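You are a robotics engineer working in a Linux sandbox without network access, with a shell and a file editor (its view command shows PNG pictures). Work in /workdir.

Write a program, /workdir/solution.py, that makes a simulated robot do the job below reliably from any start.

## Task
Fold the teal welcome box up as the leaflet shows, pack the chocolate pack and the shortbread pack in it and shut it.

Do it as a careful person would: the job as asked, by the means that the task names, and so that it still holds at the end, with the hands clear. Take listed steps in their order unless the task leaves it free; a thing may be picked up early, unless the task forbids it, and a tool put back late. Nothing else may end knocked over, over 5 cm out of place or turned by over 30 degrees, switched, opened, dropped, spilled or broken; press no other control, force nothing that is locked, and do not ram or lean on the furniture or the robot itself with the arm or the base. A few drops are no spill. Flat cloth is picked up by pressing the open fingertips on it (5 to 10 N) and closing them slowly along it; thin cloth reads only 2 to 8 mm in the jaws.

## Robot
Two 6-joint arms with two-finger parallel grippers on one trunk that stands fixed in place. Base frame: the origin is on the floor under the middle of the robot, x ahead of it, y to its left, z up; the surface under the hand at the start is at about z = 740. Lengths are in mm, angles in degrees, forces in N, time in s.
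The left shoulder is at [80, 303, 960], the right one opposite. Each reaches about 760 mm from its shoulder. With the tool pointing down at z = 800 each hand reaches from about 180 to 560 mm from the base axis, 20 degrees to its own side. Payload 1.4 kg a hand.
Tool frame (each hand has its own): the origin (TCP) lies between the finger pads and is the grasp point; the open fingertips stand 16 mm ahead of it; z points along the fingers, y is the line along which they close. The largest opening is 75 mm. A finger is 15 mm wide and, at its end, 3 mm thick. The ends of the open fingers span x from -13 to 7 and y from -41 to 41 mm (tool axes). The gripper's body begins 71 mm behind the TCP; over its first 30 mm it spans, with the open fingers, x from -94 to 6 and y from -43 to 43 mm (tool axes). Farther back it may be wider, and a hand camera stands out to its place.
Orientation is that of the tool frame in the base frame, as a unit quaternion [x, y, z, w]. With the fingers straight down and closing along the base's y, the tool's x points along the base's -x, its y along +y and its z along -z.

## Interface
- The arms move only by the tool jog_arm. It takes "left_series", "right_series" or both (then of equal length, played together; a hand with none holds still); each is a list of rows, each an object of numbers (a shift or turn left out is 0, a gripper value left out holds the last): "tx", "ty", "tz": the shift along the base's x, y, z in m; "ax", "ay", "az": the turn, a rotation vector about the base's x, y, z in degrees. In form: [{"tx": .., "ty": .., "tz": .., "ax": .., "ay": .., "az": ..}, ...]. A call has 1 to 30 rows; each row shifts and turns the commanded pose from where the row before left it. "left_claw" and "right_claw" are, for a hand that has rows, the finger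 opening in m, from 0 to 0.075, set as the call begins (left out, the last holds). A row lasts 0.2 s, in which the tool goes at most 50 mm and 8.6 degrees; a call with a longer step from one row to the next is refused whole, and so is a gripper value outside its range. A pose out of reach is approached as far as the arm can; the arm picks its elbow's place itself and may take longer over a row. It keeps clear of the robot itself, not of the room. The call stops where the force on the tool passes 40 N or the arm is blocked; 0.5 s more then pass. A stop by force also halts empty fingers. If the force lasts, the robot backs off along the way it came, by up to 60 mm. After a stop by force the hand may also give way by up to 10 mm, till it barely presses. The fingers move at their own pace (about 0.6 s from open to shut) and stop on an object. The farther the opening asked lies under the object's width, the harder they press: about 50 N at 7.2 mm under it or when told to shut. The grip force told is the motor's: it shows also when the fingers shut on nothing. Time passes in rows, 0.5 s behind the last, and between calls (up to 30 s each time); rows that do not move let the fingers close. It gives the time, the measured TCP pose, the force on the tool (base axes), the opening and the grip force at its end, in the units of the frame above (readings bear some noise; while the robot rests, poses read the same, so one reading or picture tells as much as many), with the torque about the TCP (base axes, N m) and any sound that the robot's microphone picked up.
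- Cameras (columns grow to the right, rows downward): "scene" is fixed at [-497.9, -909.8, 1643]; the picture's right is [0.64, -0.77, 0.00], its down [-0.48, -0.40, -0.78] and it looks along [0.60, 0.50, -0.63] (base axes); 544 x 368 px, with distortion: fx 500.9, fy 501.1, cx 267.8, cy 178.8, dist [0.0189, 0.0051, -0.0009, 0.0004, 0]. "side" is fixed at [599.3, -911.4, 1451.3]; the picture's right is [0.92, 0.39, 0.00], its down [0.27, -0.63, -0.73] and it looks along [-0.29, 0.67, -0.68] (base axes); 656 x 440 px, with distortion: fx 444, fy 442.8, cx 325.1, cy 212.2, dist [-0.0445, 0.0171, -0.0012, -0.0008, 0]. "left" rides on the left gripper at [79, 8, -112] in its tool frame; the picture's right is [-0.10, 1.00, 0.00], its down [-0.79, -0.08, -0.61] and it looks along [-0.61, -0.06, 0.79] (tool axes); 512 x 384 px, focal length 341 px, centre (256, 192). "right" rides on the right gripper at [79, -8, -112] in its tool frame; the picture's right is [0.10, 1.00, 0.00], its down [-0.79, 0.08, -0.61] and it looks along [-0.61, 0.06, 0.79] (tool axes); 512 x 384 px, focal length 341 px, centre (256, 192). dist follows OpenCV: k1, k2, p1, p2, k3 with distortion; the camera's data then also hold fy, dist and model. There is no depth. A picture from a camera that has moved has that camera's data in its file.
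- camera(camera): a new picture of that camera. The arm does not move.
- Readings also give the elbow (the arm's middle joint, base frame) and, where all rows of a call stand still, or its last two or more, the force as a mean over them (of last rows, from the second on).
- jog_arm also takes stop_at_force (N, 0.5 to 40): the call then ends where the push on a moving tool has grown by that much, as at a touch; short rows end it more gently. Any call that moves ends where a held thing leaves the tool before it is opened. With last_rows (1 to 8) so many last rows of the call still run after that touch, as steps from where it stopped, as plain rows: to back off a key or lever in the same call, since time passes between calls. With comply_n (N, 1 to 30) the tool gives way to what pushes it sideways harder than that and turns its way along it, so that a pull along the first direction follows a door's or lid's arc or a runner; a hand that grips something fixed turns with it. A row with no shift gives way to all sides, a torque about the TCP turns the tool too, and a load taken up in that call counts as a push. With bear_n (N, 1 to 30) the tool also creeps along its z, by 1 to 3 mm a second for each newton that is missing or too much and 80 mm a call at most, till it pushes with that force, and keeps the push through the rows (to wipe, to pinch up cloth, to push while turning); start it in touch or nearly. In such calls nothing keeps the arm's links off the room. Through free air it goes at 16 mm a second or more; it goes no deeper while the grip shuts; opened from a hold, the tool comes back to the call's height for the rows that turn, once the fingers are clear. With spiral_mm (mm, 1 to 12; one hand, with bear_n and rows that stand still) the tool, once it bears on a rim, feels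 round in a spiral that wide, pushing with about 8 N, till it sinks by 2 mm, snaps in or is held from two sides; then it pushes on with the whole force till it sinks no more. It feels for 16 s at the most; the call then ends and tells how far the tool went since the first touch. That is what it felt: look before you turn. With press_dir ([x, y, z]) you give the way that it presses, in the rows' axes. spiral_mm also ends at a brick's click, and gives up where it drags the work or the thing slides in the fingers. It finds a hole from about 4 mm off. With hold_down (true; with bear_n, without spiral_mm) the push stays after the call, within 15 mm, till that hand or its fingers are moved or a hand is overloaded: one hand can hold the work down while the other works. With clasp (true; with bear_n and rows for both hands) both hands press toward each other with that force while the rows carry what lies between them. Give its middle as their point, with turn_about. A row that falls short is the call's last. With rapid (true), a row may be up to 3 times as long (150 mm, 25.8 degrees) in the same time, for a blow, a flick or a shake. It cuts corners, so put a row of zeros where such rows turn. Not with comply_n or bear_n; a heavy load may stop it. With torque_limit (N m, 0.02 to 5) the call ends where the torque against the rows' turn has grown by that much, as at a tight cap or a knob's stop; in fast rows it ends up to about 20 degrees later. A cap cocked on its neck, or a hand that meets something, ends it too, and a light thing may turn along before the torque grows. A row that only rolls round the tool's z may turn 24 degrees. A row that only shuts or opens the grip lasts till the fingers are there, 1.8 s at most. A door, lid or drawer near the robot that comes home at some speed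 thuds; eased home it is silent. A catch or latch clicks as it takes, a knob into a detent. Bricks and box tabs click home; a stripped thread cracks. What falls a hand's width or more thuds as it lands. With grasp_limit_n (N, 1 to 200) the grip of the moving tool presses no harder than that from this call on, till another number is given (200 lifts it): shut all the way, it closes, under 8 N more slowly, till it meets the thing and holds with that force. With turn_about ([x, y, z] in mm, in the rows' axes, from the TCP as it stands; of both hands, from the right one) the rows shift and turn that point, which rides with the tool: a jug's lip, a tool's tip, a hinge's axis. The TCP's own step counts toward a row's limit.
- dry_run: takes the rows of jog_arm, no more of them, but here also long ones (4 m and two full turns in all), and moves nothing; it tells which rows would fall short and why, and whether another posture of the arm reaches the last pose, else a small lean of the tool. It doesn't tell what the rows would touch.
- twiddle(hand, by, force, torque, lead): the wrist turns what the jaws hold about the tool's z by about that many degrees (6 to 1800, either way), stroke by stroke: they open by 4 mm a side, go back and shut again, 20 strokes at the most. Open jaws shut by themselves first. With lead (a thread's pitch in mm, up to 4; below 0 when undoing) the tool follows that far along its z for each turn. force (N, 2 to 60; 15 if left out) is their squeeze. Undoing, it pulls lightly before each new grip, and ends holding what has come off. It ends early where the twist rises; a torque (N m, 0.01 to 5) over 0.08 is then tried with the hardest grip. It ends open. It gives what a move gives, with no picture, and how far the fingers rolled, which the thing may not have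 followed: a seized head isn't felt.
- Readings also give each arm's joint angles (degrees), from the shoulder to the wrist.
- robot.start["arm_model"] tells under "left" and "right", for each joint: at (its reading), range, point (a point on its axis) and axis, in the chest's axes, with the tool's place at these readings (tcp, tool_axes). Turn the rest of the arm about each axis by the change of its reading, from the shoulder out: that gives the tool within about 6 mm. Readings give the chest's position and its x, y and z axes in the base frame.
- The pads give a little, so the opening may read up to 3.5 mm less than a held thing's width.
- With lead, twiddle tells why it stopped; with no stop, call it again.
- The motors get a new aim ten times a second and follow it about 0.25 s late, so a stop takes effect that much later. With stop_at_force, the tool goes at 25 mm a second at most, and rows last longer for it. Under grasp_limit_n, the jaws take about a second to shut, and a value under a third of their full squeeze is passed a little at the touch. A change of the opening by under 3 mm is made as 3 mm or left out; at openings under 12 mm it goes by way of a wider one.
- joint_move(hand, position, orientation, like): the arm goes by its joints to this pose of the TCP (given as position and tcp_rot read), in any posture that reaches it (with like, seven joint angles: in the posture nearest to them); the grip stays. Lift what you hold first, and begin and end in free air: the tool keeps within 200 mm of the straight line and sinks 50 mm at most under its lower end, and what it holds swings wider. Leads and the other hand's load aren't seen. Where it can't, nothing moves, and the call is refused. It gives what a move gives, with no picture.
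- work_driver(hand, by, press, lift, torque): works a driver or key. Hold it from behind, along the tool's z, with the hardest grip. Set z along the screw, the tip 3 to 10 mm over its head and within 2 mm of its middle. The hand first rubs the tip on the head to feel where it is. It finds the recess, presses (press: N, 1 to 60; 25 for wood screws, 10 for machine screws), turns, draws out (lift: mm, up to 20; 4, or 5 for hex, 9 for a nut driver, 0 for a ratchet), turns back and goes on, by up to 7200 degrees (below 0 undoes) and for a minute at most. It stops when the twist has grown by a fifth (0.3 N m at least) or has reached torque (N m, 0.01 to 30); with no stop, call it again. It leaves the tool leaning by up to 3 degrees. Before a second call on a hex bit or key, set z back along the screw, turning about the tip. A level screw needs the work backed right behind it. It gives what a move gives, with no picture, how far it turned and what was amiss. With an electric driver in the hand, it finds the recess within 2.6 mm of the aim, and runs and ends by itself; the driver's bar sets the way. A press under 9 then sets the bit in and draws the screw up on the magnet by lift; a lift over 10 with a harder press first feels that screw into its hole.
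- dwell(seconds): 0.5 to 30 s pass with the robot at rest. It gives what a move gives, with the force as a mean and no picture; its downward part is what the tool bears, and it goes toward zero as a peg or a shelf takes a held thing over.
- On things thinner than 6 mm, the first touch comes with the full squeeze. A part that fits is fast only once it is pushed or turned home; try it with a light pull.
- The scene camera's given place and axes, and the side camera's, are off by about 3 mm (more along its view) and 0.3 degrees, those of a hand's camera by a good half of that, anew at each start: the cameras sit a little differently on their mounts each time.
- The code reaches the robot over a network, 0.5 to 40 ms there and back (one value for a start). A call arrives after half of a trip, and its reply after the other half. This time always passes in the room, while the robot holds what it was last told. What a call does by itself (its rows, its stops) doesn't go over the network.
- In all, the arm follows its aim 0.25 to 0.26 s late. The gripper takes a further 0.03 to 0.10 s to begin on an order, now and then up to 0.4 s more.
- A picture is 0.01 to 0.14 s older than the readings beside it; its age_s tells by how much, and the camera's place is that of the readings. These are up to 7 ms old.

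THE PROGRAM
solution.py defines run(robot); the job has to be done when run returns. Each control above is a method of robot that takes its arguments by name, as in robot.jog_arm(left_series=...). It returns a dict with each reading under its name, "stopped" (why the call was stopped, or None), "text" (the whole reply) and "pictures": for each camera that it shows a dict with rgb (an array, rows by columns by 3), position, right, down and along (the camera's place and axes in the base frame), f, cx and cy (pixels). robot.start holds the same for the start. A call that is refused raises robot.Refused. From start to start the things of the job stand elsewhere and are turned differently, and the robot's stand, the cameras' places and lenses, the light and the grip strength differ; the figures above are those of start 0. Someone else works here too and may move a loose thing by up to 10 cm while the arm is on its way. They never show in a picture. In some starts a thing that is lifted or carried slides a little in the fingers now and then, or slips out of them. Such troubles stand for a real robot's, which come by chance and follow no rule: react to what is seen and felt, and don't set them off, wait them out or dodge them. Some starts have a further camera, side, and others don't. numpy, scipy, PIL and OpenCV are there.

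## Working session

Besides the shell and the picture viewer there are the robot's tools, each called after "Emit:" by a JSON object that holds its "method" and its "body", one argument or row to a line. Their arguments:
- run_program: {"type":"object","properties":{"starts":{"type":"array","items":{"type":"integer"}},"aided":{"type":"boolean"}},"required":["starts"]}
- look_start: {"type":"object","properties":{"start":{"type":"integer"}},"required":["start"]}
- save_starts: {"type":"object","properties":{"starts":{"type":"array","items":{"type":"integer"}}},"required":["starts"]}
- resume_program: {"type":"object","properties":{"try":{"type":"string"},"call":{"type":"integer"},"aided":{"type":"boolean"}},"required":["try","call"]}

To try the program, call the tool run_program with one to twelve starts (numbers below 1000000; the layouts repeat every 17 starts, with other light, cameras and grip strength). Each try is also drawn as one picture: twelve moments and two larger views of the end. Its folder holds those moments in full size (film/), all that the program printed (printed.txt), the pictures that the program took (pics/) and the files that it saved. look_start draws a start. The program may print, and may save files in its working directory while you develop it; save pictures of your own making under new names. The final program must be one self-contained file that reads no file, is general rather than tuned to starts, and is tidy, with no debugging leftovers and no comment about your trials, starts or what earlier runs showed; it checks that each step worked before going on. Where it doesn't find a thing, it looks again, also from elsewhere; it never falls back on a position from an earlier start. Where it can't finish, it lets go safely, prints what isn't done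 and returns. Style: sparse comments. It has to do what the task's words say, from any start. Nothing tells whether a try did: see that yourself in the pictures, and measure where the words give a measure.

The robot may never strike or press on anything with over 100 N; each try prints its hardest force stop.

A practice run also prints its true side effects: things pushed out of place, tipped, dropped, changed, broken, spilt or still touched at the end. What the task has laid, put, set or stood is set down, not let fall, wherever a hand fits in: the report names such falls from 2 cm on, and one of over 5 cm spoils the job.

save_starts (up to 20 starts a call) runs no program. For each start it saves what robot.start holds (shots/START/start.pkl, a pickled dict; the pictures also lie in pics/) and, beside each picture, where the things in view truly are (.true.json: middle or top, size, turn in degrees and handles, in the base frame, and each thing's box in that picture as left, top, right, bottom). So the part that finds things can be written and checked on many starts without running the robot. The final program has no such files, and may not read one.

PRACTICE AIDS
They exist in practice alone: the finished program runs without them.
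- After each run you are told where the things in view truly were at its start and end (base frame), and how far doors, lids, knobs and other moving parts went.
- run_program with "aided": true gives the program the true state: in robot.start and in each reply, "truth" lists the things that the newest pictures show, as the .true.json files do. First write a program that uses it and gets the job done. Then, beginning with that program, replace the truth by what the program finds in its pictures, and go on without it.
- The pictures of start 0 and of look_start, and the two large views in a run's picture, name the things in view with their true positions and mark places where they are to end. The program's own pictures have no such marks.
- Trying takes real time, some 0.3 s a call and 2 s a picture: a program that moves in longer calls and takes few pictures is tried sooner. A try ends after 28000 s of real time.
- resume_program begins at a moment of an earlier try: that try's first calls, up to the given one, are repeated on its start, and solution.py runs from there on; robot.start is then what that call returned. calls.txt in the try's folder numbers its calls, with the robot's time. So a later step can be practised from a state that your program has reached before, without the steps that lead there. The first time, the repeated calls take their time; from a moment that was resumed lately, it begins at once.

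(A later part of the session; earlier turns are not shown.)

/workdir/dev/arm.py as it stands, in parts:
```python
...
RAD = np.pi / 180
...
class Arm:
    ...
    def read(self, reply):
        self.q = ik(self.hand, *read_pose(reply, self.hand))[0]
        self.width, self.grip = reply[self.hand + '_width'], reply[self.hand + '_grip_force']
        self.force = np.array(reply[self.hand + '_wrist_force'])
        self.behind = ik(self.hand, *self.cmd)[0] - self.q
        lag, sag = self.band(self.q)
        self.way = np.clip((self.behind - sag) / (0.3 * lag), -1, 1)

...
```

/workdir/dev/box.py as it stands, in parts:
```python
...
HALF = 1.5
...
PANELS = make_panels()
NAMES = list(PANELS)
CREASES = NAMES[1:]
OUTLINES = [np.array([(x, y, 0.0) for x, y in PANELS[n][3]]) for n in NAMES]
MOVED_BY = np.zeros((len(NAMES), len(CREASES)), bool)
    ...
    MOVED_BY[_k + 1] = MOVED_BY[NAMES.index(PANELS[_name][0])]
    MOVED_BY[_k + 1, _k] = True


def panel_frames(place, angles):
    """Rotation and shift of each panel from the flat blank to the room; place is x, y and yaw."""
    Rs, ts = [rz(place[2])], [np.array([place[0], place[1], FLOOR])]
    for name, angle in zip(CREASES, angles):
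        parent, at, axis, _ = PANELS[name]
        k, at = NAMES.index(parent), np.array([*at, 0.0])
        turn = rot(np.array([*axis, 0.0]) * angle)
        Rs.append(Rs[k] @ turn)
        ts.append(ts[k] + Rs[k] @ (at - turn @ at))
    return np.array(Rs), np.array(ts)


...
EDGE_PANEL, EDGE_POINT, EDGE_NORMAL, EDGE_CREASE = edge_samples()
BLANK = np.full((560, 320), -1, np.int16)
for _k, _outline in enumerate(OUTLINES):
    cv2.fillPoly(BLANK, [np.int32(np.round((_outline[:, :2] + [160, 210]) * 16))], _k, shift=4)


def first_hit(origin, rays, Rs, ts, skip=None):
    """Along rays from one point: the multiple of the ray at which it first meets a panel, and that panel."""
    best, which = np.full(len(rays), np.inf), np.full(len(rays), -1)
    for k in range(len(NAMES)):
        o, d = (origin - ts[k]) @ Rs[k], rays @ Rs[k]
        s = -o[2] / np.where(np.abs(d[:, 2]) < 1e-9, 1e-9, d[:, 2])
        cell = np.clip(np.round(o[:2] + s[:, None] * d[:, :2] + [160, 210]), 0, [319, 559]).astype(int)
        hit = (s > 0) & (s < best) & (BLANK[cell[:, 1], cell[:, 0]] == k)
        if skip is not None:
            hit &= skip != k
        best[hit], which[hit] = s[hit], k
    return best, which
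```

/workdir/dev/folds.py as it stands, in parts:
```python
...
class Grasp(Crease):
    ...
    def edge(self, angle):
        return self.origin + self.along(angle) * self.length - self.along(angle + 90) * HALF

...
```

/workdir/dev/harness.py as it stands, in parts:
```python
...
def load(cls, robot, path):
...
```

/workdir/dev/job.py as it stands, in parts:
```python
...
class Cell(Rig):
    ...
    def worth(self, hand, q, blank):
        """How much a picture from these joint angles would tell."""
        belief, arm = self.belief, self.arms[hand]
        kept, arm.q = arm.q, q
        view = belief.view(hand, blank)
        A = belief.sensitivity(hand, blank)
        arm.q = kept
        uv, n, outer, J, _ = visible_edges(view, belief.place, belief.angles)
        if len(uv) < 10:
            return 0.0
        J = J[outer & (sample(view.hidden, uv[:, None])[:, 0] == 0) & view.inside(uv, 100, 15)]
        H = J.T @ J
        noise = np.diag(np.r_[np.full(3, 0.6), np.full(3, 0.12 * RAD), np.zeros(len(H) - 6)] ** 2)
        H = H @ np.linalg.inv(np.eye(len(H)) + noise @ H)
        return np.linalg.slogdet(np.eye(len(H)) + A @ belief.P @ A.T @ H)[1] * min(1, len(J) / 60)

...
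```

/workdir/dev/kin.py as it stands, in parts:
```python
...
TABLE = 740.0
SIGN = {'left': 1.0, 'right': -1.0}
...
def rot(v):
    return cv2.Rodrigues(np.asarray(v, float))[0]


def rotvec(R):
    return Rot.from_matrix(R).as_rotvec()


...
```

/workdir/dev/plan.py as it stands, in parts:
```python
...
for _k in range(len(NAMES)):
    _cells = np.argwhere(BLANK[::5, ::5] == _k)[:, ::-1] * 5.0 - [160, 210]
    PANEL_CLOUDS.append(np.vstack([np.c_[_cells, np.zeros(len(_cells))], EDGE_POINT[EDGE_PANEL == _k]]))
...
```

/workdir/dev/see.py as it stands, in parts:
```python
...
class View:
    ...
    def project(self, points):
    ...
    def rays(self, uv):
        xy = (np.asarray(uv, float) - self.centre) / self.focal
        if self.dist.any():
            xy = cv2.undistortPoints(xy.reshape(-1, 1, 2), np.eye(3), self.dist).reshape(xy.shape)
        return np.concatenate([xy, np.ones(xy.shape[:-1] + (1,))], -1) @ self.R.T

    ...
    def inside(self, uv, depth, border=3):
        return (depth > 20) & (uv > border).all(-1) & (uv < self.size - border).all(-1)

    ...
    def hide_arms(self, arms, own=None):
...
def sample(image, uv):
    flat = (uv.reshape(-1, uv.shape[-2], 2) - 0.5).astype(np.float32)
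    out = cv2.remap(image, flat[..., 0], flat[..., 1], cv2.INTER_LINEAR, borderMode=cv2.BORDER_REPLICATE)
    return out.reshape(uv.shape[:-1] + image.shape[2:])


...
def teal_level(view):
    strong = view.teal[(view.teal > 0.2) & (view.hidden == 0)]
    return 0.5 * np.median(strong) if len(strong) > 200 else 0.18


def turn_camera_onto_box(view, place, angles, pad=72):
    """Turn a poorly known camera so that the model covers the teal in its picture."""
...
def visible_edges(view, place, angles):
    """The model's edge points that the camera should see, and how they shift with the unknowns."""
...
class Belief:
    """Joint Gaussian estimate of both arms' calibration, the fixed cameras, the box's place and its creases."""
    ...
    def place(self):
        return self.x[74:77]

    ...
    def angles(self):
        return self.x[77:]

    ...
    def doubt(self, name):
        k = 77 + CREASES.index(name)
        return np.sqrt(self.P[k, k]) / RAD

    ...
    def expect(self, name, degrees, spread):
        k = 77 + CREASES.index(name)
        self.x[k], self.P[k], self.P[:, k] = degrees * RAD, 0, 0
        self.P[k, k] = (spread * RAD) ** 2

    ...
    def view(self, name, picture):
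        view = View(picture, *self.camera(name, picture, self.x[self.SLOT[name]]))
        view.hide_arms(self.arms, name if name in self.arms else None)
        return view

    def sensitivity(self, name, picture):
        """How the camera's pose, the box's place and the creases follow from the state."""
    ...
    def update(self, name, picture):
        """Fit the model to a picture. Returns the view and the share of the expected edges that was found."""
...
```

```bash
cd /workdir/dev; cat > tr.py <<'E'
import pickle,sys,glob
d=sorted(glob.glob('/workdir/runs/%s*'%sys.argv[1]))[0]
t=pickle.load(open(d+'/trace.pkl','rb')); hand,part=sys.argv[2],sys.argv[3]
for rng in sys.argv[4:]:
    a,b=map(int,rng.split('-')); out=[]
    for n,name,k,r,_ in t:
        if a<=n<=b and hand+'_width' in r:
            ang=[x['now'] for x in r.get('truth') or [] if x['name'].endswith(part)]
            c=k.get(hand+'_claw')
            out.append(f"{n}:{'c%.0f '%(c*1000) if c is not None else ''}w{r[hand+'_width']:.0f} g{r[hand+'_grip_force']:.0f} F{r[hand+'_wrist_force'][2]:.0f} a{ang[0] if ang else -99:.0f}")
    print(' | '.join(out)); print()
E
python3 tr.py 039 right 'right side' 350-364 378-392 402-414 430-444 458-472; python3 tr.py 039 right 'lid flap' 281-286; grep -E 'nip|down' /workdir/runs/039_start10/log.txt | cut -c1-90
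```

```text
350:w58 g0 F15 a1 | 351:w58 g0 F20 a1 | 352:w58 g0 F19 a0 | 353:w58 g0 F20 a-0 | 354:w58 g0 F22 a-0 | 355:w58 g0 F23 a-0 | 356:c55 w54 g0 F19 a-0 | 357:c52 w51 g0 F20 a-0 | 358:c49 w48 g0 F20 a-0 | 359:c46 w46 g3 F20 a-0 | 360:c43 w43 g3 F22 a-0 | 361:c40 w40 g3 F21 a-0 | 362:w39 g1 F21 a-0 | 363:c52 w51 g0 F16 a-0 | 364:w51 g0 F12 a-0

378:w58 g0 F20 a0 | 379:w58 g0 F19 a0 | 380:w58 g0 F22 a0 | 381:w58 g0 F21 a0 | 382:c55 w56 g8 F18 a0 | 383:w56 g7 F17 a3 | 384:c52 w54 g7 F16 a3 | 385:w53 g6 F16 a12 | 386:w53 g4 F16 a20 | 387:c49 w48 g0 F17 a3 | 388:w48 g0 F17 a3 | 389:c61 w61 g0 F15 a3 | 390:w61 g0 F10 a3 | 391:w61 g0 F0 a3

402:w58 g0 F20 a3 | 403:w58 g0 F21 a3 | 404:c55 w56 g5 F18 a4 | 405:w56 g7 F17 a7 | 406:c52 w53 g7 F16 a7 | 407:w53 g7 F16 a15 | 408:w53 g4 F17 a22 | 409:c49 w48 g0 F17 a4 | 410:w48 g0 F15 a4 | 411:c61 w60 g0 F14 a4 | 412:w61 g0 F8 a4 | 413:w61 g0 F-1 a4

430:w58 g0 F18 a4 | 431:w58 g0 F21 a4 | 432:w58 g0 F20 a4 | 433:w58 g0 F22 a4 | 434:c55 w56 g7 F18 a4 | 435:w56 g7 F16 a7 | 436:c52 w53 g6 F16 a8 | 437:w53 g4 F16 a16 | 438:c49 w49 g1 F17 a15 | 439:w49 g2 F18 a17 | 440:c46 w46 g0 F17 a5 | 441:w45 g0 F16 a5 | 442:c58 w58 g0 F13 a5 | 443:w58 g0 F8 a5 | 444:w58 g0 F-0 a5

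458:w58 g0 F7 a5 | 459:w58 g0 F15 a5 | 460:w58 g0 F19 a5 | 461:w58 g0 F22 a5 | 462:w58 g0 F20 a5 | 463:c55 w55 g0 F18 a5 | 464:c52 w54 g11 F16 a7 | 465:w54 g11 F16 a9 | 466:w53 g8 F16 a17 | 467:w53 g5 F17 a25 | 468:w52 g2 F17 a34 | 469:c49 w50 g3 F17 a33 | 470:w49 g0 F18 a41 | 471:c61 w61 g0 F14 a15 | 472:w61 g0 F9 a15

281:w60 g0 F12 a21 | 282:w60 g0 F14 a21 | 283:w59 g0 F14 a21 | 284:c17 w36 g0 F1 a21 | 285:w36 g0 F1 a21 | 286:c14 w14 g0 F-0 a21

253 down tip [-113.    -4.5    8.8] w 60.3 [ 0.4 -0.8 -1.5] 19.6 T 357,-26 y175 
282 down tip [ -5.1 302.6  15.6] w 59.6 [-1.  -5.9 -3.4] 14.5 T 361,-22 y174 
307 down tip [ 35.4 296.   13.3] w 59.8 [-1.3 -1.6 -2.8] 17.1 T 378,-9 y172 
361 nip in 11.4 -0.5 out 54.0 -0.3 w 39.6 g 2.9 F 21 T 394,-18 y169 
382 nip in -6.9 -0.2 out 52.2 -2.1 w 56.1 g 7.7 F 18 T 391,-18 y169 
404 nip in -6.3 -0.5 out 52.5 -2.2 w 55.9 g 5.4 F 18 T 392,-20 y169 
434 nip in -6.2 -0.5 out 52.9 -2.5 w 56.1 g 7.3 F 18 T 393,-20 y169 
464 nip in -3.7 -0.6 out 52.9 -2.0 w 53.7 g 10.8 F 16 T 394,-22 y169 
481 down tip [118.9 -39.4   7.9] w 59.8 [-2.3 -0.8 -0.7] 12.1 T 394,-23 y169 
518 nip in -5.9 -0.0 out 45.2 -2.2 w 48.2 g 7.9 F 15 T 395,-18 y169 
540 nip in -5.9 -0.4 out 45.7 -2.2 w 48.6 g 9.8 F 17 T 395,-18 y169 
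565 nip in -4.0 -0.4 out 41.6 -1.6 w 42.7 g 10.8 F 18 T 394,-18 y168 
```

```bash
cd /workdir/dev; cat see.py off.py; grep -h '^look' ../runs/039_start10/log.txt | cut -c1-120
```

```text
from box import *

# ---------------------------------------------------------------- pictures


class View:
    """A picture with its camera."""

    def __init__(self, picture, C=None, R=None):
        self.C = np.array(picture['position'], float) if C is None else C
        self.R = camera_axes(picture) if R is None else R
        self.focal = np.array([picture['f'], picture.get('fy', picture['f'])])
        self.centre = np.array([picture['cx'], picture['cy']])
        self.dist = np.array(picture.get('dist', np.zeros(5)), float)
        self.rgb = cv2.GaussianBlur(picture['rgb'].astype(np.float32), (0, 0), 0.7)
        self.size = np.array(self.rgb.shape[1::-1])
        red, green = self.rgb[..., 0], self.rgb[..., 1]
        self.teal = (green - red) / (green + red + 6)
        self.hidden = np.zeros(red.shape, np.uint8)

    def project(self, points):
        d = (points - self.C) @ self.R
        depth = d[..., 2]
        xy = d[..., :2] / np.maximum(depth, 1.0)[..., None]
        if self.dist.any():
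            k1, k2, p1, p2, _ = self.dist
            x, y = xy[..., 0], xy[..., 1]
            r = np.minimum(x * x + y * y, 1.5)
            k = 1 + k1 * r + k2 * r * r
            xy = np.stack([x * k + 2 * p1 * x * y + p2 * (r + 2 * x * x),
                           y * k + p1 * (r + 2 * y * y) + 2 * p2 * x * y], -1)
        return xy * self.focal + self.centre, depth

    def rays(self, uv):
        xy = (np.asarray(uv, float) - self.centre) / self.focal
        if self.dist.any():
            xy = cv2.undistortPoints(xy.reshape(-1, 1, 2), np.eye(3), self.dist).reshape(xy.shape)
        return np.concatenate([xy, np.ones(xy.shape[:-1] + (1,))], -1) @ self.R.T

    def on_plane(self, uv, z):
        rays = self.rays(uv)
        return self.C + rays * (z - self.C[2]) / np.minimum(rays[..., 2:], -1e-3)

    def inside(self, uv, depth, border=3):
        return (depth > 20) & (uv > border).all(-1) & (uv < self.size - border).all(-1)

    def fill(self, image, points, value=1, offset=0, hull=False):
        """Paint a polygon or a convex body, cut off before the camera."""
        depth = (points - self.C) @ self.R[:, 2] - 15
        n = len(points)
        pairs = [(i, j) for i in range(n) for j in range(n) if i != j] if hull and depth.min() < 0 else \
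            [(i, (i + 1) % n) for i in range(n)]
        kept = []
        for i, j in pairs:
            if depth[i] > 0:
                kept.append(points[i])
            if depth[i] * depth[j] < 0:
                kept.append(points[i] + (points[j] - points[i]) * depth[i] / (depth[i] - depth[j]))
        if len(kept) > 2:
            uv = np.int32(np.clip(self.project(np.array(kept))[0] + offset - 0.5, -3e4, 3e4) * 8)
            cv2.fillPoly(image, [cv2.convexHull(uv) if hull else uv], value, shift=3)

    def hide_arms(self, arms, own=None):
        self.hidden[:] = 0
        for hand, arm in arms.items():
            mask = np.zeros_like(self.hidden)
            p, R = arm.pose()
            pieces = hand_pieces(arm.width)
            for piece in pieces[:-3] if hand == own else pieces:
                self.fill(mask, piece @ R.T + p, hull=True)
            if hand != own:
                joints = chain(hand, arm.q)[0]
                ball = cuboid([-42] * 3, [42] * 3)
                for a, b in zip(joints[:4], joints[1:5]):
                    self.fill(mask, np.vstack([a + ball, b + ball]), hull=True)
            self.hidden |= cv2.dilate(mask, np.ones((9, 9), np.uint8))
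        if own is None:
            self.fill(self.hidden, PLATFORM, hull=True)


PLATFORM = cuboid((-130, -420, 850), (125, 420, 900))


def sample(image, uv):
    flat = (uv.reshape(-1, uv.shape[-2], 2) - 0.5).astype(np.float32)
    out = cv2.remap(image, flat[..., 0], flat[..., 1], cv2.INTER_LINEAR, borderMode=cv2.BORDER_REPLICATE)
    return out.reshape(uv.shape[:-1] + image.shape[2:])


def silhouette(view, Rs, ts, pad=0):
    image = np.zeros(tuple(view.size[::-1] + 2 * pad), np.uint8)
    for outline, R, t in zip(OUTLINES, Rs, ts):
        view.fill(image, outline @ R.T + t, offset=pad)
    return image


def teal_level(view):
    strong = view.teal[(view.teal > 0.2) & (view.hidden == 0)]
    return 0.5 * np.median(strong) if len(strong) > 200 else 0.18


def turn_camera_onto_box(view, place, angles, pad=72):
    """Turn a poorly known camera so that the model covers the teal in its picture."""
    Rs, ts = panel_frames(place, angles)
    votes = np.where(view.hidden > 0, 0, np.where(view.teal > teal_level(view), 1, -1)).astype(np.float32)
    votes = cv2.resize(votes, None, fx=0.25, fy=0.25, interpolation=cv2.INTER_AREA)
    start, best = view.R, (-np.inf, view.R)
    for roll in np.arange(-9, 10, 3) * RAD:
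        view.R = start @ rz(roll)
        model = cv2.resize(np.float32(silhouette(view, Rs, ts, pad)), None, fx=0.25, fy=0.25, interpolation=cv2.INTER_AREA)
        score = cv2.matchTemplate(model, votes, cv2.TM_CCORR)
        score -= 0.03 * ((np.indices(score.shape) - pad // 4) ** 2).sum(0)
        _, value, _, at = cv2.minMaxLoc(score)
        if value > best[0]:
            shift = (np.array(at) * 4 - pad) / view.focal
            best = (value, view.R @ ry(shift[0]) @ rx(-shift[1]))
    view.R = best[1]


def visible_edges(view, place, angles):
    """The model's edge points that the camera should see, and how they shift with the unknowns."""
    Rs, ts = panel_frames(place, angles)
    use = (EDGE_CREASE < 0) | (np.abs(angles[EDGE_CREASE]) > 0.5)
    panel, crease = EDGE_PANEL[use], EDGE_CREASE[use]
    point = np.einsum('nij,nj->ni', Rs[panel], EDGE_POINT[use]) + ts[panel]
    normal, face = np.einsum('nij,nj->ni', Rs[panel], EDGE_NORMAL[use]), Rs[panel][:, :, 2]
    ray = point - view.C
    out = np.cross(ray, np.cross(face, normal))
    out /= np.linalg.norm(out, axis=1)[:, None] + 1e-9
    out *= np.sign((out * normal).sum(1))[:, None]
    lean = (out * face).sum(1)
    point = point + HALF * np.where((crease < 0)[:, None], np.sign(lean)[:, None] * face, out)
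    uv, depth = view.project(point)
    keep = view.inside(uv, depth, 5) & (np.abs(lean) < 0.985)
    panel, crease, point, out, uv, depth = (a[keep] for a in (panel, crease, point, out, uv, depth))
    ray = point - view.C
    span = np.linalg.norm(ray, axis=1)
    pixel = (depth / view.focal[0])[:, None]
    clear = first_hit(view.C, ray - out * (HALF + 2 * pixel), Rs, ts, panel)[0] > 1 - 3 / span
    clear &= first_hit(view.C, ray, Rs, ts, panel)[0] > 1 - 6 / span
    behind = np.minimum(first_hit(view.C, ray + out * 1.5 * pixel, Rs, ts)[0],
                        first_hit(view.C, ray + out * 5 * pixel, Rs, ts)[0])
    outer = np.isinf(behind)
    keep = clear & (outer | ((behind - 1) * span > 8))
    panel, point, out, uv, outer = (a[keep] for a in (panel, point, out, uv, outer))
    slope = np.stack([view.project(point + 0.1 * e)[0] - uv for e in np.eye(3)], -1) * 10
    tangent = np.einsum('nij,nj->ni', slope, np.cross(out, point - view.C))
    n = np.c_[tangent[:, 1], -tangent[:, 0]]
    n /= np.linalg.norm(n, axis=1)[:, None] + 1e-9
    n *= np.sign((np.einsum('nij,nj->ni', slope, out) * n).sum(1))[:, None]
    g = np.einsum('ni,nij->nj', n, slope)
    J = np.zeros((len(uv), 9 + len(CREASES)))
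    J[:, :3], J[:, 3:6] = -g, -np.cross(point - view.C, g)
    J[:, 6:8], J[:, 8] = g[:, :2], np.cross(point - ts[0], g)[:, 2]
    for c, name in enumerate(CREASES):
        _, at, axis, _ = PANELS[name]
        arm = point - Rs[c + 1] @ [*at, 0] - ts[c + 1]
        J[:, 9 + c] = MOVED_BY[panel, c] * (np.cross(arm, g) @ (Rs[c + 1] @ [*axis, 0]))
    return uv, n, outer, J, panel


def find_edges(view, uv, n, outer, reach):
    """Offset along n to the picture's edge near each point, and whether there is one."""
    far = int(np.ceil(reach.max())) + 4
    s = np.arange(-far, far + 0.1, 0.5)
    spots = uv[:, None] + n[:, None] * s[:, None]
    red, teal = sample(view.rgb[..., 0], spots), sample(view.teal, spots)
    bad = (sample(view.hidden, spots) > 0) | ~view.inside(spots, 100, 1)
    s, level = s[6:-6], teal_level(view)
    step = red[:, 7:-5] - red[:, 5:-7]
    valid = (teal[:, :-12] > level) & (teal[:, 12:] < 0.8 * level) & ~bad[:, :-12] & ~bad[:, 12:]
    score = np.where(valid & (np.abs(s) <= reach[:, None]), step / (red[:, 6:-6] + 10), 0)
    score *= 1 - 0.4 * np.minimum(np.abs(s) / reach[:, None], 1)
    k = score.argmax(1)
    weight = np.maximum(step, 0) ** 2 * (np.abs(np.arange(len(s)) - k[:, None]) <= 4)
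    return (weight * s).sum(1) / (weight.sum(1) + 1e-9), outer & (score.max(1) > 0.08)


class Belief:
    """Joint Gaussian estimate of both arms' calibration, the fixed cameras, the box's place and its creases."""
    SLOT = {'left': slice(0, 31), 'right': slice(31, 62), 'scene': slice(62, 68), 'side': slice(68, 74)}
    BOX = slice(74, 77 + len(CREASES))

    def __init__(self, arms):
        self.arms = arms
        fixed = np.r_[3, 3, 3, np.full(3, 0.3 * RAD)]
        self.x = np.r_[CAL_MEAN, CAL_MEAN, np.zeros(15 + len(CREASES))]
        self.P = np.diag(np.r_[CAL_SD, CAL_SD, fixed, fixed, 10, 10, 0.05, np.full(len(CREASES), 1e-3)] ** 2)

    @property
    def place(self):
        return self.x[74:77]

    @property
    def angles(self):
        return self.x[77:]

    def angle(self, name):
        return self.angles[CREASES.index(name)] / RAD

    def doubt(self, name):
        k = 77 + CREASES.index(name)
        return np.sqrt(self.P[k, k]) / RAD

    def loosen(self, mm=0.0, turn=0.0):
        self.P[[74, 75, 76], [74, 75, 76]] += np.array([mm, mm, turn * RAD]) ** 2

    def expect(self, name, degrees, spread):
        k = 77 + CREASES.index(name)
        self.x[k], self.P[k], self.P[:, k] = degrees * RAD, 0, 0
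        self.P[k, k] = (spread * RAD) ** 2

    def camera(self, name, picture, values):
        if name in self.arms:
            return self.arms[name].camera(values)
        return picture['position'] + values[:3], rot(values[3:]) @ camera_axes(picture)

    def view(self, name, picture):
        view = View(picture, *self.camera(name, picture, self.x[self.SLOT[name]]))
        view.hide_arms(self.arms, name if name in self.arms else None)
        return view

    def sensitivity(self, name, picture):
        """How the camera's pose, the box's place and the creases follow from the state."""
        slot = self.SLOT[name]
        C0, R0 = self.camera(name, picture, self.x[slot])
        A = np.zeros((9 + len(CREASES), len(self.x)))
        A[6:, self.BOX] = np.eye(3 + len(CREASES))
        for k in range(slot.start, slot.stop):
            values = self.x[slot].copy()
            values[k - slot.start] += 1e-4
            C, R = self.camera(name, picture, values)
            D = R @ R0.T
            A[:6, k] = np.r_[C - C0, D[2, 1], D[0, 2], D[1, 0]] * 1e4
        return A

    def update(self, name, picture):
        """Fit the model to a picture. Returns the view and the share of the expected edges that was found."""
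        view = self.view(name, picture)
        C0, R0, box0 = view.C, view.R, self.x[self.BOX].copy()
        A = self.sensitivity(name, picture)
        S = A @ self.P @ A.T
        vague = np.sqrt(np.trace(S[3:6, 3:6]))
        if name in self.arms:
            S[:6, :6] += np.diag(np.r_[np.full(3, 0.6 + 150 * vague ** 2), np.full(3, 0.12 * RAD + 0.3 * vague ** 2)] ** 2)
        else:
            S[:6, :6] += np.diag(np.r_[np.full(3, 0.2), np.full(3, 0.02 * RAD)] ** 2)
        y = np.zeros(len(S))
        if vague > 1.5 * RAD:
            turn_camera_onto_box(view, box0[:3], box0[3:])
            y[3:6] = rotvec(view.R @ R0.T)
        prior, share, after = np.linalg.inv(S), 0.0, S
        for limit in (22, 16, 11, 7, 5, 3, 2.5):
            view.C, view.R = C0 + y[:3], rot(y[3:6]) @ R0
            uv, n, outer, J, _ = visible_edges(view, box0[:3] + y[6:9], box0[3:] + y[9:])
            if len(uv) < 10:
                return view, 0.0
            reach = np.clip(3.5 * np.sqrt(((J @ S) * J).sum(1)), 2.5, limit)
            offset, found = find_edges(view, uv, n, outer, reach)
            move = np.zeros(len(y))
            for _ in range(3):
                weight = found / (1 + ((offset - J @ move) / (0.25 * reach)) ** 2) / (0.6 + 0.1 * reach) ** 2
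                after = np.linalg.inv(J.T @ (J * weight[:, None]) + prior)
                move = after @ (J.T @ (weight * offset) - prior @ y)
            y += move
            shown = outer & (sample(view.hidden, (uv + 4 * n)[:, None])[:, 0] == 0)
            good = found & (np.abs(offset - J @ move) < 1.2)
            share = good.sum() / max(shown.sum(), 20)
        view.C, view.R = C0 + y[:3], rot(y[3:6]) @ R0
        view.marks = (uv, good, outer, y @ prior @ y)
        if share > 0.5:
            K = self.P @ A.T @ prior
            self.x += K @ y
            self.P -= K @ (S - after) @ K.T
            self.P = (self.P + self.P.T) / 2
            for hand, arm in self.arms.items():
                arm.cal = self.x[self.SLOT[hand]].copy()
        return view, share


GRID_ORIGIN, GRID_STEP, GRID_SHAPE = np.array([-100.0, -900.0]), 4.0, (300, 420)


def table_grid(z=TABLE):
    cells = np.indices(GRID_SHAPE).transpose(1, 2, 0) * GRID_STEP + GRID_ORIGIN
    return np.concatenate([cells, np.full(GRID_SHAPE + (1,), z)], -1)


def find_blank(views):
    """Place of the flat blank from pictures of the table, and the share of it that shows teal."""
    votes = np.zeros(GRID_SHAPE, np.float32)
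    for view in views:
        uv, depth = view.project(table_grid())
        seen = view.inside(uv, depth) & (sample(view.hidden, uv) == 0)
        votes += seen * np.where(sample(view.teal, uv) > teal_level(view), 1, -1)
    votes = np.pad(np.clip(votes, -1, 1), 90)
    best = (-np.inf, None, 1)
    for yaw in np.arange(0, 360, 3) * RAD:
        model = np.zeros((181, 181), np.float32)
        for outline in OUTLINES:
            cv2.fillPoly(model, [np.int32(((outline @ rz(yaw).T)[:, 1::-1] / GRID_STEP + 90) * 8)], 1, shift=3)
        area = model.sum()
        model -= 0.5 * (cv2.dilate(model, np.ones((9, 9), np.uint8)) - model)
        _, value, _, at = cv2.minMaxLoc(cv2.matchTemplate(votes, model, cv2.TM_CCORR))
        if value > best[0]:
            best = (value, np.r_[GRID_ORIGIN + GRID_STEP * np.array(at[::-1]), yaw], area)
    return best[1], best[0] / best[2]
# offline access to a checkpoint
import os, runpy, numpy as np
os.environ['MOCK'] = '1'; os.makedirs('/tmp/mock', exist_ok=True); os.chdir('/tmp/mock')
G = runpy.run_path('/workdir/solution.py'); G = G['run'].__globals__; globals().update({k: v for k, v in G.items() if not k.startswith('__')})
class R0:
    start = {}; Refused = Exception
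    def adopt(s, j): pass
def ck(path, cls=None): return load(cls or Folder, R0(), '/workdir/runs/' + path)
def marks(J, moves, skip, beside=None, n=6):
    out = []
    for m in moves:
        other = J.arms[OTHER[m.hand]]
        poses = beside.outline() if beside else [(*HOME[other.hand], 75)]
        S = J.space(m.hand, skip, [(other.solve(*p[:2])[0], p[2]) for p in poses]); S.marks = np.full(4, -9.)
        f = S.rate(m.outline()); out.append((f - m.cost, m.options, round(f, 2), round(m.cost, 2), np.round(S.marks, 2).tolist()))
    for o in sorted(out, key=lambda o: -o[0])[:n]: print(*o[1:])
look 275 right 0.79 [354.6 -12.9] 172.9 err side-+35 | T 361,-22 y174 side-=81
look 277 right 0.59 [355.  -16.6] 172.8 err side-+34 | T 361,-22 y174 
look 302 right 1.03 [372.7  -6.6] 171.9 err  | T 378,-9 y172 
look 329 right 0.97 [380.7  -6.7] 171.0 err  | T 385,-11 y171 flap=82
look 331 right 0.94 [382.1  -6. ] 170.9 err  | T 385,-11 y171 
look 340 left 0.3 [410. -25.] 180.0 err  | T 393,-18 y169 
look 366 right 1.0 [389.9 -15.4] 169.3 err  | T 391,-18 y169 
look 368 right 0.99 [389.1 -13.9] 169.4 err  | T 391,-18 y169 
look 392 right 1.02 [390.1 -14.1] 169.8 err  | T 392,-20 y169 side+=3
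look 394 right 0.7 [390.2 -14.9] 169.7 err  | T 392,-20 y169 
look 414 right 1.0 [391.7 -15.6] 169.5 err  | T 394,-20 y169 
look 416 right 1.01 [391.9 -16. ] 169.2 err  | T 394,-20 y169 
look 445 right 1.02 [392.1 -16.9] 169.5 err  | T 394,-22 y169 side+=5
look 447 right 1.03 [392.  -17.7] 169.5 err  | T 394,-22 y169 
look 474 right 0.98 [391.7 -18.3] 169.8 err  | T 394,-23 y169 side+=15
look 476 right 0.96 [391.4 -19. ] 169.7 err  | T 394,-23 y169 
look 503 right 0.91 [392.4 -14.1] 169.1 err  | T 396,-17 y169 side+=82
look 505 right 1.0 [393. -14.] 169.2 err  | T 396,-17 y169 
look 525 right 0.86 [390.7 -11.9] 169.3 err flap+3 | T 395,-18 y169 
look 527 right 0.98 [391.4 -13.1] 168.9 err flap+4 | T 395,-18 y169 
look 549 right 0.85 [389.7 -13.5] 169.1 err  | T 394,-18 y168 wing+=4
look 551 right 0.94 [391.2 -13.4] 168.7 err side++3 side-+4 flap+4 | T 394,-18 y168 
look 576 right 0.85 [384.1 -14.9] 168.6 err  | T 388,-20 y168 wing+=14
look 578 right 0.92 [385.2 -15.8] 168.1 err flap+4 | T 388,-20 y168 
```

```bash
cd /workdir/dev; cat > sheet.py <<'E'
# contact sheet of saved looks: sheet.py run/vNNN ...
import sys,pickle,glob,numpy as np,cv2
ims=[]
for a in sys.argv[1:]:
    r,n=a.split('/'); f=glob.glob('/workdir/runs/%s*/v%03d.pkl'%(r,int(n)))[0]
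    im=pickle.load(open(f,'rb'))[1]['rgb'][...,::-1].copy(); im=cv2.resize(im,(512,384)); cv2.putText(im,a,(4,14),0,.5,(0,0,255),1); ims.append(im)
while len(ims)%2: ims.append(ims[0]*0)
cv2.imwrite('/tmp/s.png',np.vstack([np.hstack(ims[k:k+2]) for k in range(0,len(ims),2)]))
E
python3 sheet.py 039/275 039/277 039/340 039/505
```

```text
(no output)
```

View /tmp/s.png

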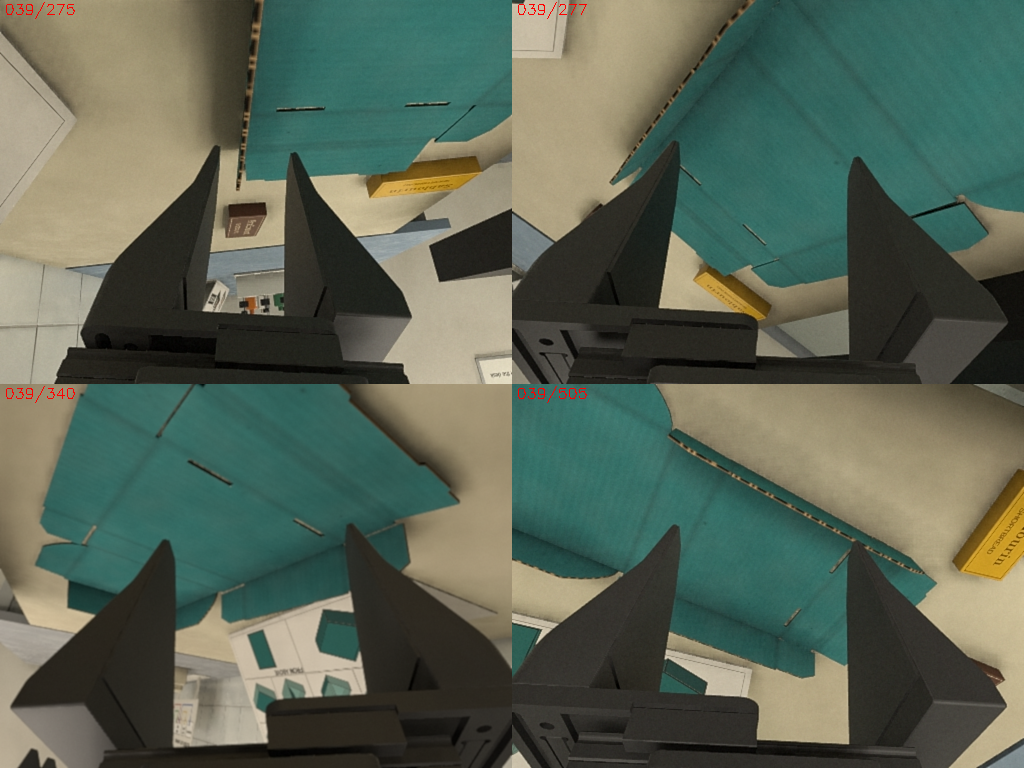

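```bash
cd /workdir/dev; cp see.py old_see.py; cp box.py old_box.py; python3 - <<'E'
s=open('box.py').read()
a=s.index("def first_hit(")
s=s[:a]+'''def cast(origin, rays, Rs, ts):
    """The panel that each ray from one point meets first (or -1), and whether it meets a teal face or a cut edge."""
    o = np.float32(np.einsum('ki,kij->kj', origin - ts, Rs))
    d = np.float32(Rs.transpose(0, 2, 1) @ rays.T)
    d[:, 2] = np.where(np.abs(d[:, 2]) < 1e-6, 1e-6, d[:, 2])
    own = np.arange(len(NAMES))[:, None]
    best, face = np.full(d[:, 0].shape, np.inf, np.float32), None
    for level in (-1, 0, 1):
        s = (level * HALF * np.sign(d[:, 2]) - o[:, 2:]) / d[:, 2]
        cell = cv2.remap(BLANK, o[:, :1] + 160 + s * d[:, 0], o[:, 1:2] + 210 + s * d[:, 1], cv2.INTER_NEAREST, borderValue=-1)
        face = cell >= 0 if face is None else face
        best = np.where((cell == own) & (s > 0), np.minimum(best, s), best)
    first, each = best.argmin(0), np.arange(len(rays))
    met = np.isfinite(best[first, each])
    return np.where(met, first, -1), met & face[first, each]
'''
s=s.replace('''BLANK = np.full((560, 320), -1, np.int16)
for _k, _outline in enumerate(OUTLINES):
    cv2.fillPoly(BLANK, [np.int32(np.round((_outline[:, :2] + [160, 210]) * 16))], _k, shift=4)
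''','''FINE = 4
BLANK = np.full((560 * FINE, 320 * FINE), -1, np.int16)
for _k, _outline in enumerate(OUTLINES):
    cv2.fillPoly(BLANK, [np.int32(np.round((_outline[:, :2] + [160, 210]) * FINE * 16))], _k, shift=4)
''').replace("cv2.remap(BLANK, o[:, :1] + 160 + s * d[:, 0], o[:, 1:2] + 210 + s * d[:, 1], cv2.INTER_NEAREST, borderValue=-1)",
"cv2.remap(BLANK, *(np.clip(o[:, j:j + 1] + (160, 210)[j] + s * d[:, j], -9, 600) * FINE for j in (0, 1)),\n                         cv2.INTER_NEAREST, borderValue=-1)")
open('box.py','w').write(s)
s=open('plan.py').read()
s=s.replace("BLANK[::5, ::5]","BLANK[::5 * FINE, ::5 * FINE]")
open('plan.py','w').write(s)

s=open('see.py').read()
a=s.index("def visible_edges("); b=s.index("class Belief:")
s=s[:a]+'''def visible_edges(view, place, angles):
    """Points where the picture should change from teal to something else, the way out of the teal,
    how the points shift that way with the unknowns, and their panels."""
    Rs, ts = panel_frames(place, angles)
    use = (EDGE_CREASE < 0) | (np.abs(angles[EDGE_CREASE]) > 0.5)
    panel, cut = EDGE_PANEL[use], EDGE_CREASE[use] < 0
    point = np.einsum('nij,nj->ni', Rs[panel], EDGE_POINT[use]) + ts[panel]
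    normal, face = np.einsum('nij,nj->ni', Rs[panel], EDGE_NORMAL[use]), Rs[panel][:, :, 2]
    ray, along = point - view.C, np.cross(face, normal)
    out = np.cross(ray, along)
    out /= np.linalg.norm(out, axis=1)[:, None] + 1e-9
    out *= np.sign((out * normal).sum(1))[:, None]
    near = HALF * np.where(cut[:, None], -np.sign((ray * face).sum(1))[:, None] * face, out)
    wide = cut & ((ray * normal).sum(1) < 0) & (np.abs((out * near).sum(1)) * view.focal[0] > np.linalg.norm(ray, axis=1))
    point = np.vstack([point + near, (point - near)[wide]])
    panel, out, along = (np.concatenate([a, a[wide]]) for a in (panel, out, along))
    uv, depth = view.project(point)
    keep = view.inside(uv, depth, 5)
    panel, point, out, along, uv, depth = (a[keep] for a in (panel, point, out, along, uv, depth))
    if not len(uv):
        return uv, uv, np.zeros((0, 9 + len(CREASES))), panel
    probes = point - view.C + np.array([-2.2, -0.8, 0.8, 2.2])[:, None, None] * out * (depth / view.focal[0])[:, None]
    met, teal = (a.reshape(4, -1) for a in cast(view.C, probes.reshape(-1, 3), Rs, ts))
    keep = (teal[0] == teal[1]) & (teal[1] != teal[2]) & (teal[2] == teal[3]) & (met[1:3] == panel).any(0)
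    out *= np.where(teal[0], 1, -1)[:, None]
    panel, point, out, along, uv = (a[keep] for a in (panel, point, out, along, uv))
    slope = np.stack([view.project(point + 0.1 * e)[0] - uv for e in np.eye(3)], -1) * 10
    tangent = np.einsum('nij,nj->ni', slope, along)
    n = np.c_[tangent[:, 1], -tangent[:, 0]]
    n /= np.linalg.norm(n, axis=1)[:, None] + 1e-9
    n *= np.sign((np.einsum('nij,nj->ni', slope, out) * n).sum(1))[:, None]
    keep = (sample(view.hidden, uv[:, None] + n[:, None] * [[-3], [4]]) == 0).all(1) if len(uv) else keep[:0]
    panel, point, slope, n, uv = (a[keep] for a in (panel, point, slope, n, uv))
    g = np.einsum('ni,nij->nj', n, slope)
    J = np.zeros((len(uv), 9 + len(CREASES)))
    J[:, :3], J[:, 3:6] = -g, -np.cross(point - view.C, g)
    J[:, 6:8], J[:, 8] = g[:, :2], np.cross(point - ts[0], g)[:, 2]
    axes = np.einsum('cij,cj->ci', Rs[1:], CREASE_AXIS)
    moments = np.cross(np.einsum('cij,cj->ci', Rs[1:], CREASE_AT) + ts[1:], axes)
    J[:, 9:] = MOVED_BY[panel] * (np.cross(point, g) @ axes.T + g @ moments.T)
    return uv, n, J, panel


def find_edges(view, uv, n, reach):
    """Offset along n to where the teal ends near each point, and whether it does."""
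    far = int(np.ceil(reach.max())) + 4
    s = np.arange(-far, far + 0.1, 0.5)
    spots = uv[:, None] + n[:, None] * s[:, None]
    rgb, teal = sample(view.rgb, spots), sample(view.teal, spots)
    bad = (sample(view.hidden, spots) > 0) | ~view.inside(spots, 100, 1)
    s, tint = s[6:-6], rgb[..., 1] - rgb[..., 0]
    step = tint[:, 4:-8] - tint[:, 8:-4]
    valid = (teal[:, 1:-11] > view.level) & (np.minimum(teal[:, 8:-4], teal[:, 11:-1]) < view.level) & ~bad[:, :-12] & ~bad[:, 12:]
    score = np.where(valid & (np.abs(s) <= reach[:, None]), step / (np.abs(tint[:, 1:-11]) + 5), 0)
    score *= 1 - 0.4 * np.minimum(np.abs(s) / reach[:, None], 1)
    k = score.argmax(1)
    weight = np.maximum(step, 0) ** 2 * (np.abs(np.arange(len(s)) - k[:, None]) <= 3)
    return (weight * s).sum(1) / (weight.sum(1) + 1e-9), score.max(1) > 0.15


def slide_box_onto_teal(view, place, angles, far):
    """The place, at most so far off, at which the model covers the teal in a picture best."""
    grid = np.indices((200, 200)).transpose(1, 2, 0) * 4.0 - 400 + place[:2]
    uv, depth = view.project(np.concatenate([grid, np.full((200, 200, 1), TABLE + 5)], -1))
    votes = np.where(sample(view.teal, uv) > view.level, 1, -1) * (view.inside(uv, depth) & (sample(view.hidden, uv) == 0))
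    pad, best = int(far / 4), (-np.inf, place)
    votes = np.pad(np.float32(votes), pad)
    for turn in np.arange(-3, 3.1) * 2.5 * RAD if far < 50 else np.arange(-12, 13) * 3 * RAD:
        model = np.zeros((200, 200), np.float32)
        for outline, R, t in zip(OUTLINES, *panel_frames(place + [0, 0, turn], angles)):
            corners = outline @ R.T + t
            shadow = corners[:, :2] + (corners - view.C)[:, :2] * np.clip((corners[:, 2:] - TABLE - 5) / np.maximum(view.C[2] - corners[:, 2:], 1), -1, 3)
            cv2.fillPoly(model, [np.int32((shadow - place[:2] + 400)[:, ::-1] * 2)], 1, shift=3)
        score = cv2.matchTemplate(votes, model, cv2.TM_CCORR) - 0.05 * ((np.indices((2 * pad + 1,) * 2) - pad) ** 2).sum(0)
        _, value, _, at = cv2.minMaxLoc(score)
        best = max(best, (value, place + [4 * (at[1] - pad), 4 * (at[0] - pad), turn]), key=lambda b: b[0])
    return best[1]


'''+s[b:]
s=s.replace('''        view.hide_arms(self.arms, name if name in self.arms else None)
        return view
''','''        view.hide_arms(self.arms, name if name in self.arms else None)
        view.level = teal_level(view)
        return view
''').replace("view.teal > teal_level(view), 1, -1)).astype","view.teal > view.level, 1, -1)).astype").replace("sample(view.teal, uv) > teal_level(view)","sample(view.teal, uv) > view.level")
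a=s.index("    def update(self"); b=s.index("GRID_ORIGIN,")
s=s[:a]+'''    def update(self, name, picture, free=None, scores=None):
        """Fit the model to a picture and return the share of its edges that was found. The crease free may
        stand at any angle; how well each of SWEEP fits is added to scores."""
        sight = Sight(self, name, picture)
        y = np.zeros(len(sight.S))
        if sight.vague > 1.5 * RAD:
            turn_camera_onto_box(sight.view, self.place, self.angles)
            y[3:6] = rotvec(sight.view.R @ sight.R.T)
        skip = MOVED_BY[:, CREASES.index(free)] if free else np.zeros(len(NAMES), bool)
        fit = sight.fit(y, skip)
        for far in (40, 140):
            if fit.share < 0.75 and sight.vague < 1.5 * RAD:
                fit = max(fit, sight.refit(far, skip), key=lambda f: f.merit)
        if free and fit.share > 0.4:
            scores += sight.sweep(fit.y, free)
            k = 9 + CREASES.index(free)
            fit.y[k] = SWEEP[scores.argmax()] * RAD - self.angles[k - 9]
            fit = sight.fit(fit.y, skip & False, (5, 3, 2.5), [k], 3 * RAD)
        sight.view.marks = fit
        if fit.share > 0.55:
            for k, (value, spread) in fit.anew.items():
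                j = self.BOX.start + k - 6
                self.x[j], self.P[j], self.P[:, j] = self.x[j] + value, 0, 0
                self.P[j, j] = spread ** 2
            K = self.P @ sight.A.T @ np.linalg.inv(fit.S)
            self.x += K @ (fit.y - fit.mean)
            self.P -= K @ (fit.S - fit.after) @ K.T
            self.P = (self.P + self.P.T) / 2
            for hand, arm in self.arms.items():
                arm.cal = self.x[self.SLOT[hand]].copy()
        return sight.view, fit.share


SWEEP = np.arange(-6, 153, 3.0)


class Sight:
    """One picture against the belief. The unknowns are the changes of the camera's pose, the box's place and the creases."""

    def __init__(self, belief, name, picture):
        self.view, self.box, self.A = belief.view(name, picture), belief.x[belief.BOX].copy(), belief.sensitivity(name, picture)
        self.C, self.R, self.S = self.view.C, self.view.R, self.A @ belief.P @ self.A.T
        self.vague, self.anew = np.sqrt(np.trace(self.S[3:6, 3:6])), {}
        shift, turn = (0.6 + 150 * self.vague ** 2, 0.12 * RAD + 0.3 * self.vague ** 2) if name in SIGN else (0.2, 0.02 * RAD)
        self.S[:6, :6] += np.diag(np.repeat([shift, turn], 3) ** 2)

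    def edges(self, y):
        self.view.C, self.view.R = self.C + y[:3], rot(y[3:6]) @ self.R
        return visible_edges(self.view, self.box[:3] + y[6:9], self.box[3:] + y[9:])

    def fit(self, y, skip, limits=(22, 16, 11, 7, 5, 3, 2.5), anew=(), spread=0.0):
        """Unknowns listed in anew forget what was believed and begin at y."""
        fit = SimpleNamespace(y=y.copy(), mean=np.zeros(len(y)), S=self.S.copy(), share=0.0, merit=0.0,
                              anew={**self.anew, **{k: (y[k], s) for k, s in zip(anew, np.ones(len(anew)) * spread)}})
        for k, (value, sd) in fit.anew.items():
            fit.mean[k], fit.S[k], fit.S[:, k] = value, 0, 0
            fit.S[k, k] = sd ** 2
        prior = np.linalg.inv(fit.S)
        for limit in limits:
            uv, n, J, panel = self.edges(fit.y)
            uv, n, J = (a[~skip[panel]] for a in (uv, n, J))
            if len(uv) < 10:
                fit.share = fit.merit = 0.0
                break
            reach = np.clip(3.5 * np.sqrt(((J @ fit.S) * J).sum(1)), 2.5, limit)
            offset, found = find_edges(self.view, uv, n, reach)
            move = np.zeros(len(y))
            for _ in range(3):
                weight = found / (1 + ((offset - J @ move) / (0.25 * reach)) ** 2) / (0.6 + 0.1 * reach) ** 2
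                fit.after = np.linalg.inv(J.T @ (J * weight[:, None]) + prior)
                move = fit.after @ (J.T @ (weight * offset) - prior @ (fit.y - fit.mean))
            fit.y += move
            fit.uv, fit.good, fit.rest = uv, found & (np.abs(offset - J @ move) < 1.2), offset - J @ move
            fit.share, fit.merit = fit.good.sum() / max(len(uv), 25), 2 * fit.good.sum() - len(uv) - 15 * bool(fit.anew)
        return fit

    def refit(self, far, skip):
        """Fit as if the box had been moved."""
        y = np.zeros(len(self.S))
        self.view.C, self.view.R = self.C, self.R
        y[6:9] = slide_box_onto_teal(self.view, self.box[:3], self.box[3:], far) - self.box[:3]
        return self.fit(y, skip, anew=[6, 7, 8], spread=np.array([8, 8, 3 * RAD]))

    def sweep(self, y, name):
        """For each angle of one crease, the edges that are found less those that are missing."""
        k, y, scores = 9 + CREASES.index(name), y.copy(), []
        for angle in SWEEP * RAD:
            y[k] = angle - self.box[k - 6]
            uv, n, J, _ = self.edges(y)
            if len(uv):
                slack = 1.5 + 1.5 * RAD * np.abs(J[:, k])
                offset, found = find_edges(self.view, uv, n, slack + 1)
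                scores.append((2 * found / (1 + (offset / slack) ** 4) - 1).sum())
            else:
                scores.append(0)
        return np.array(scores)


'''+s[b:]
s=s.replace("from box import *\n","from box import *\nfrom types import SimpleNamespace\n")
s=s.replace('''        if free and fit.share > 0.4:
''','''        sight.anew = fit.anew
        if free and fit.share > 0.4:
''')
open('see.py','w').write(s)
s=open('box.py').read()
s=s.replace("def panel_frames(","CREASE_AT, CREASE_AXIS = (np.array([(*PANELS[name][k], 0.0) for name in CREASES]) for k in (1, 2))\n\n\ndef panel_frames(").replace("    MOVED_BY[_k + 1, _k] = True\n\n\nCREASE_AT","    MOVED_BY[_k + 1, _k] = True\nCREASE_AT")
open('box.py','w').write(s)
s=open('job.py').read()
s=s.replace('''        uv, n, outer, J, _ = visible_edges(view, belief.place, belief.angles)
        if len(uv) < 10:
            return 0.0
        J = J[outer & (sample(view.hidden, uv[:, None])[:, 0] == 0) & view.inside(uv, 100, 15)]
''','''        uv, _, J, _ = visible_edges(view, belief.place, belief.angles)
        J = J[view.inside(uv, 100, 15)]
''')
open('job.py','w').write(s)
E
cat > vt.py <<'E'
import sys,glob,pickle,time
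from see import *
SHORT = {'right side': 'side+', 'left side': 'side-', 'right front ear': 'front ear+', 'left front ear': 'front ear-', 'right back ear': 'back ear+', 'left back ear': 'back ear-', 'front wall': 'front', 'wall top': 'top', 'inner wall': 'inner', 'back wall': 'back', 'lid': 'lid', 'lid flap': 'flap', 'right lid wing': 'wing+', 'left lid wing': 'wing-'}
def get(f):
    name,pic,arms,x,P,truth=pickle.load(open(f,'rb')); A={}
    for h,a in arms.items(): A[h]=Arm.__new__(Arm); A[h].__dict__.update(a)
    B=Belief(A); B.x,B.P=x,P
    return name,pic,B,{s:truth['box '+n]['now'] for n,s in SHORT.items() if 'box '+n in truth},truth['box']
def draw(view,pic):
    im=cv2.resize(pic['rgb'][...,::-1],None,fx=1.25,fy=1.25); f=view.marks
    if hasattr(f,'uv'):
        for p,g in zip(f.uv,f.good): cv2.circle(im,tuple(np.int32(p*1.25)),1,(0,255,0) if g else (0,0,255),-1)
    return im
if __name__=='__main__':
  for r in sys.argv[1:]:
    out=[]
    for f in sorted(glob.glob('/workdir/runs/%s*/v*.pkl'%r)):
        name,pic,B,T,box=get(f)
        if name not in SIGN: continue
        free=max(CREASES,key=B.doubt); free=free if B.doubt(free)>5 else None
        for n,a in T.items():
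            if n!=free and abs(B.angle(n)-a)>4: B.expect(n,a,2)
        sc=np.zeros(len(SWEEP)); t=time.time(); v,share=B.update(name,pic,free,sc); t=time.time()-t
        m=v.marks; s=f"{f[-7:-4]} {share:.2f} n{len(getattr(m,'uv',[]))} d{np.hypot(*(B.place[:2]-box['centre'][:2])):.0f}"
        if share>.55: s+=f" r{m.rest[m.good].std():.2f}"
        if 6 in m.anew: s+=' MOVED'
        if free:
            k=sc.argmax(); s+=f" {free} {B.angle(free):.0f}/{T[free]:.0f} m{sc[k]-sc[np.abs(SWEEP-SWEEP[k])>10].max():.0f}"
        out.append(s)
    print(r, ' | '.join(out), 't%.1f'%t)
E
python3 vt.py 039 036
```

```text
039 275 0.81 n93 d3 r0.12 side- 82/81 m25 | 277 0.81 n137 d8 r0.24 | 302 0.96 n69 d6 r0.15 flap 26/24 m20 | 329 0.97 n64 d6 r0.22 flap 80/82 m13 | 331 0.98 n279 d6 r0.26 flap 80/82 m31 | 340 0.97 n247 d5 r0.28 | 366 0.89 n83 d4 r0.10 side+ 0/-0 m38 | 368 0.88 n130 d4 r0.25 | 392 0.80 n76 d6 r0.15 side+ 3/3 m17 | 394 0.89 n166 d5 r0.14 | 414 0.82 n76 d5 r0.18 side+ 6/4 m21 | 416 0.99 n164 d5 r0.11 | 445 0.82 n78 d6 r0.15 side+ 5/5 m21 | 447 0.97 n143 d5 r0.18 | 474 0.77 n75 d5 r0.13 side+ 16/15 m21 | 476 0.95 n177 d5 r0.18 | 503 0.91 n76 d4 r0.13 side+ 82/82 m11 | 505 0.99 n212 d4 r0.20 side+ 81/82 m77 | 525 1.00 n47 d6 r0.21 wing+ 7/1 m16 | 527 0.99 n144 d6 r0.30 | 549 1.00 n59 d4 r0.16 wing+ 8/4 m25 | 551 0.84 n146 d5 r0.15 | 576 1.00 n49 d4 r0.15 wing+ 16/14 m18 | 578 0.97 n210 d6 r0.29 t0.0
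036 171 0.99 n76 d7 r0.22 MOVED wing- 12/11 m20 | 173 0.98 n136 d3 r0.15 wing- 10/11 m28 | 196 0.78 n81 d4 r0.17 side- 24/24 m36 | 232 1.00 n63 d3 r0.19 side- 30/29 m18 | 234 0.99 n161 d5 r0.20 side- 27/29 m32 | 245 0.99 n137 d4 r0.22 | 253 0.99 n164 d5 r0.20 | 280 0.78 n86 d6 r0.10 side+ 19/20 m16 | 319 0.76 n79 d7 r0.24 side+ 17/16 m4 | 321 0.98 n179 d6 r0.17 | 346 1.00 n52 d2 r0.21 MOVED wing+ 20/20 m14 | 384 0.96 n95 d5 r0.13 wing+ 26/24 m19 | 386 0.95 n257 d4 r0.24 wing+ 25/24 m28 t0.1
```

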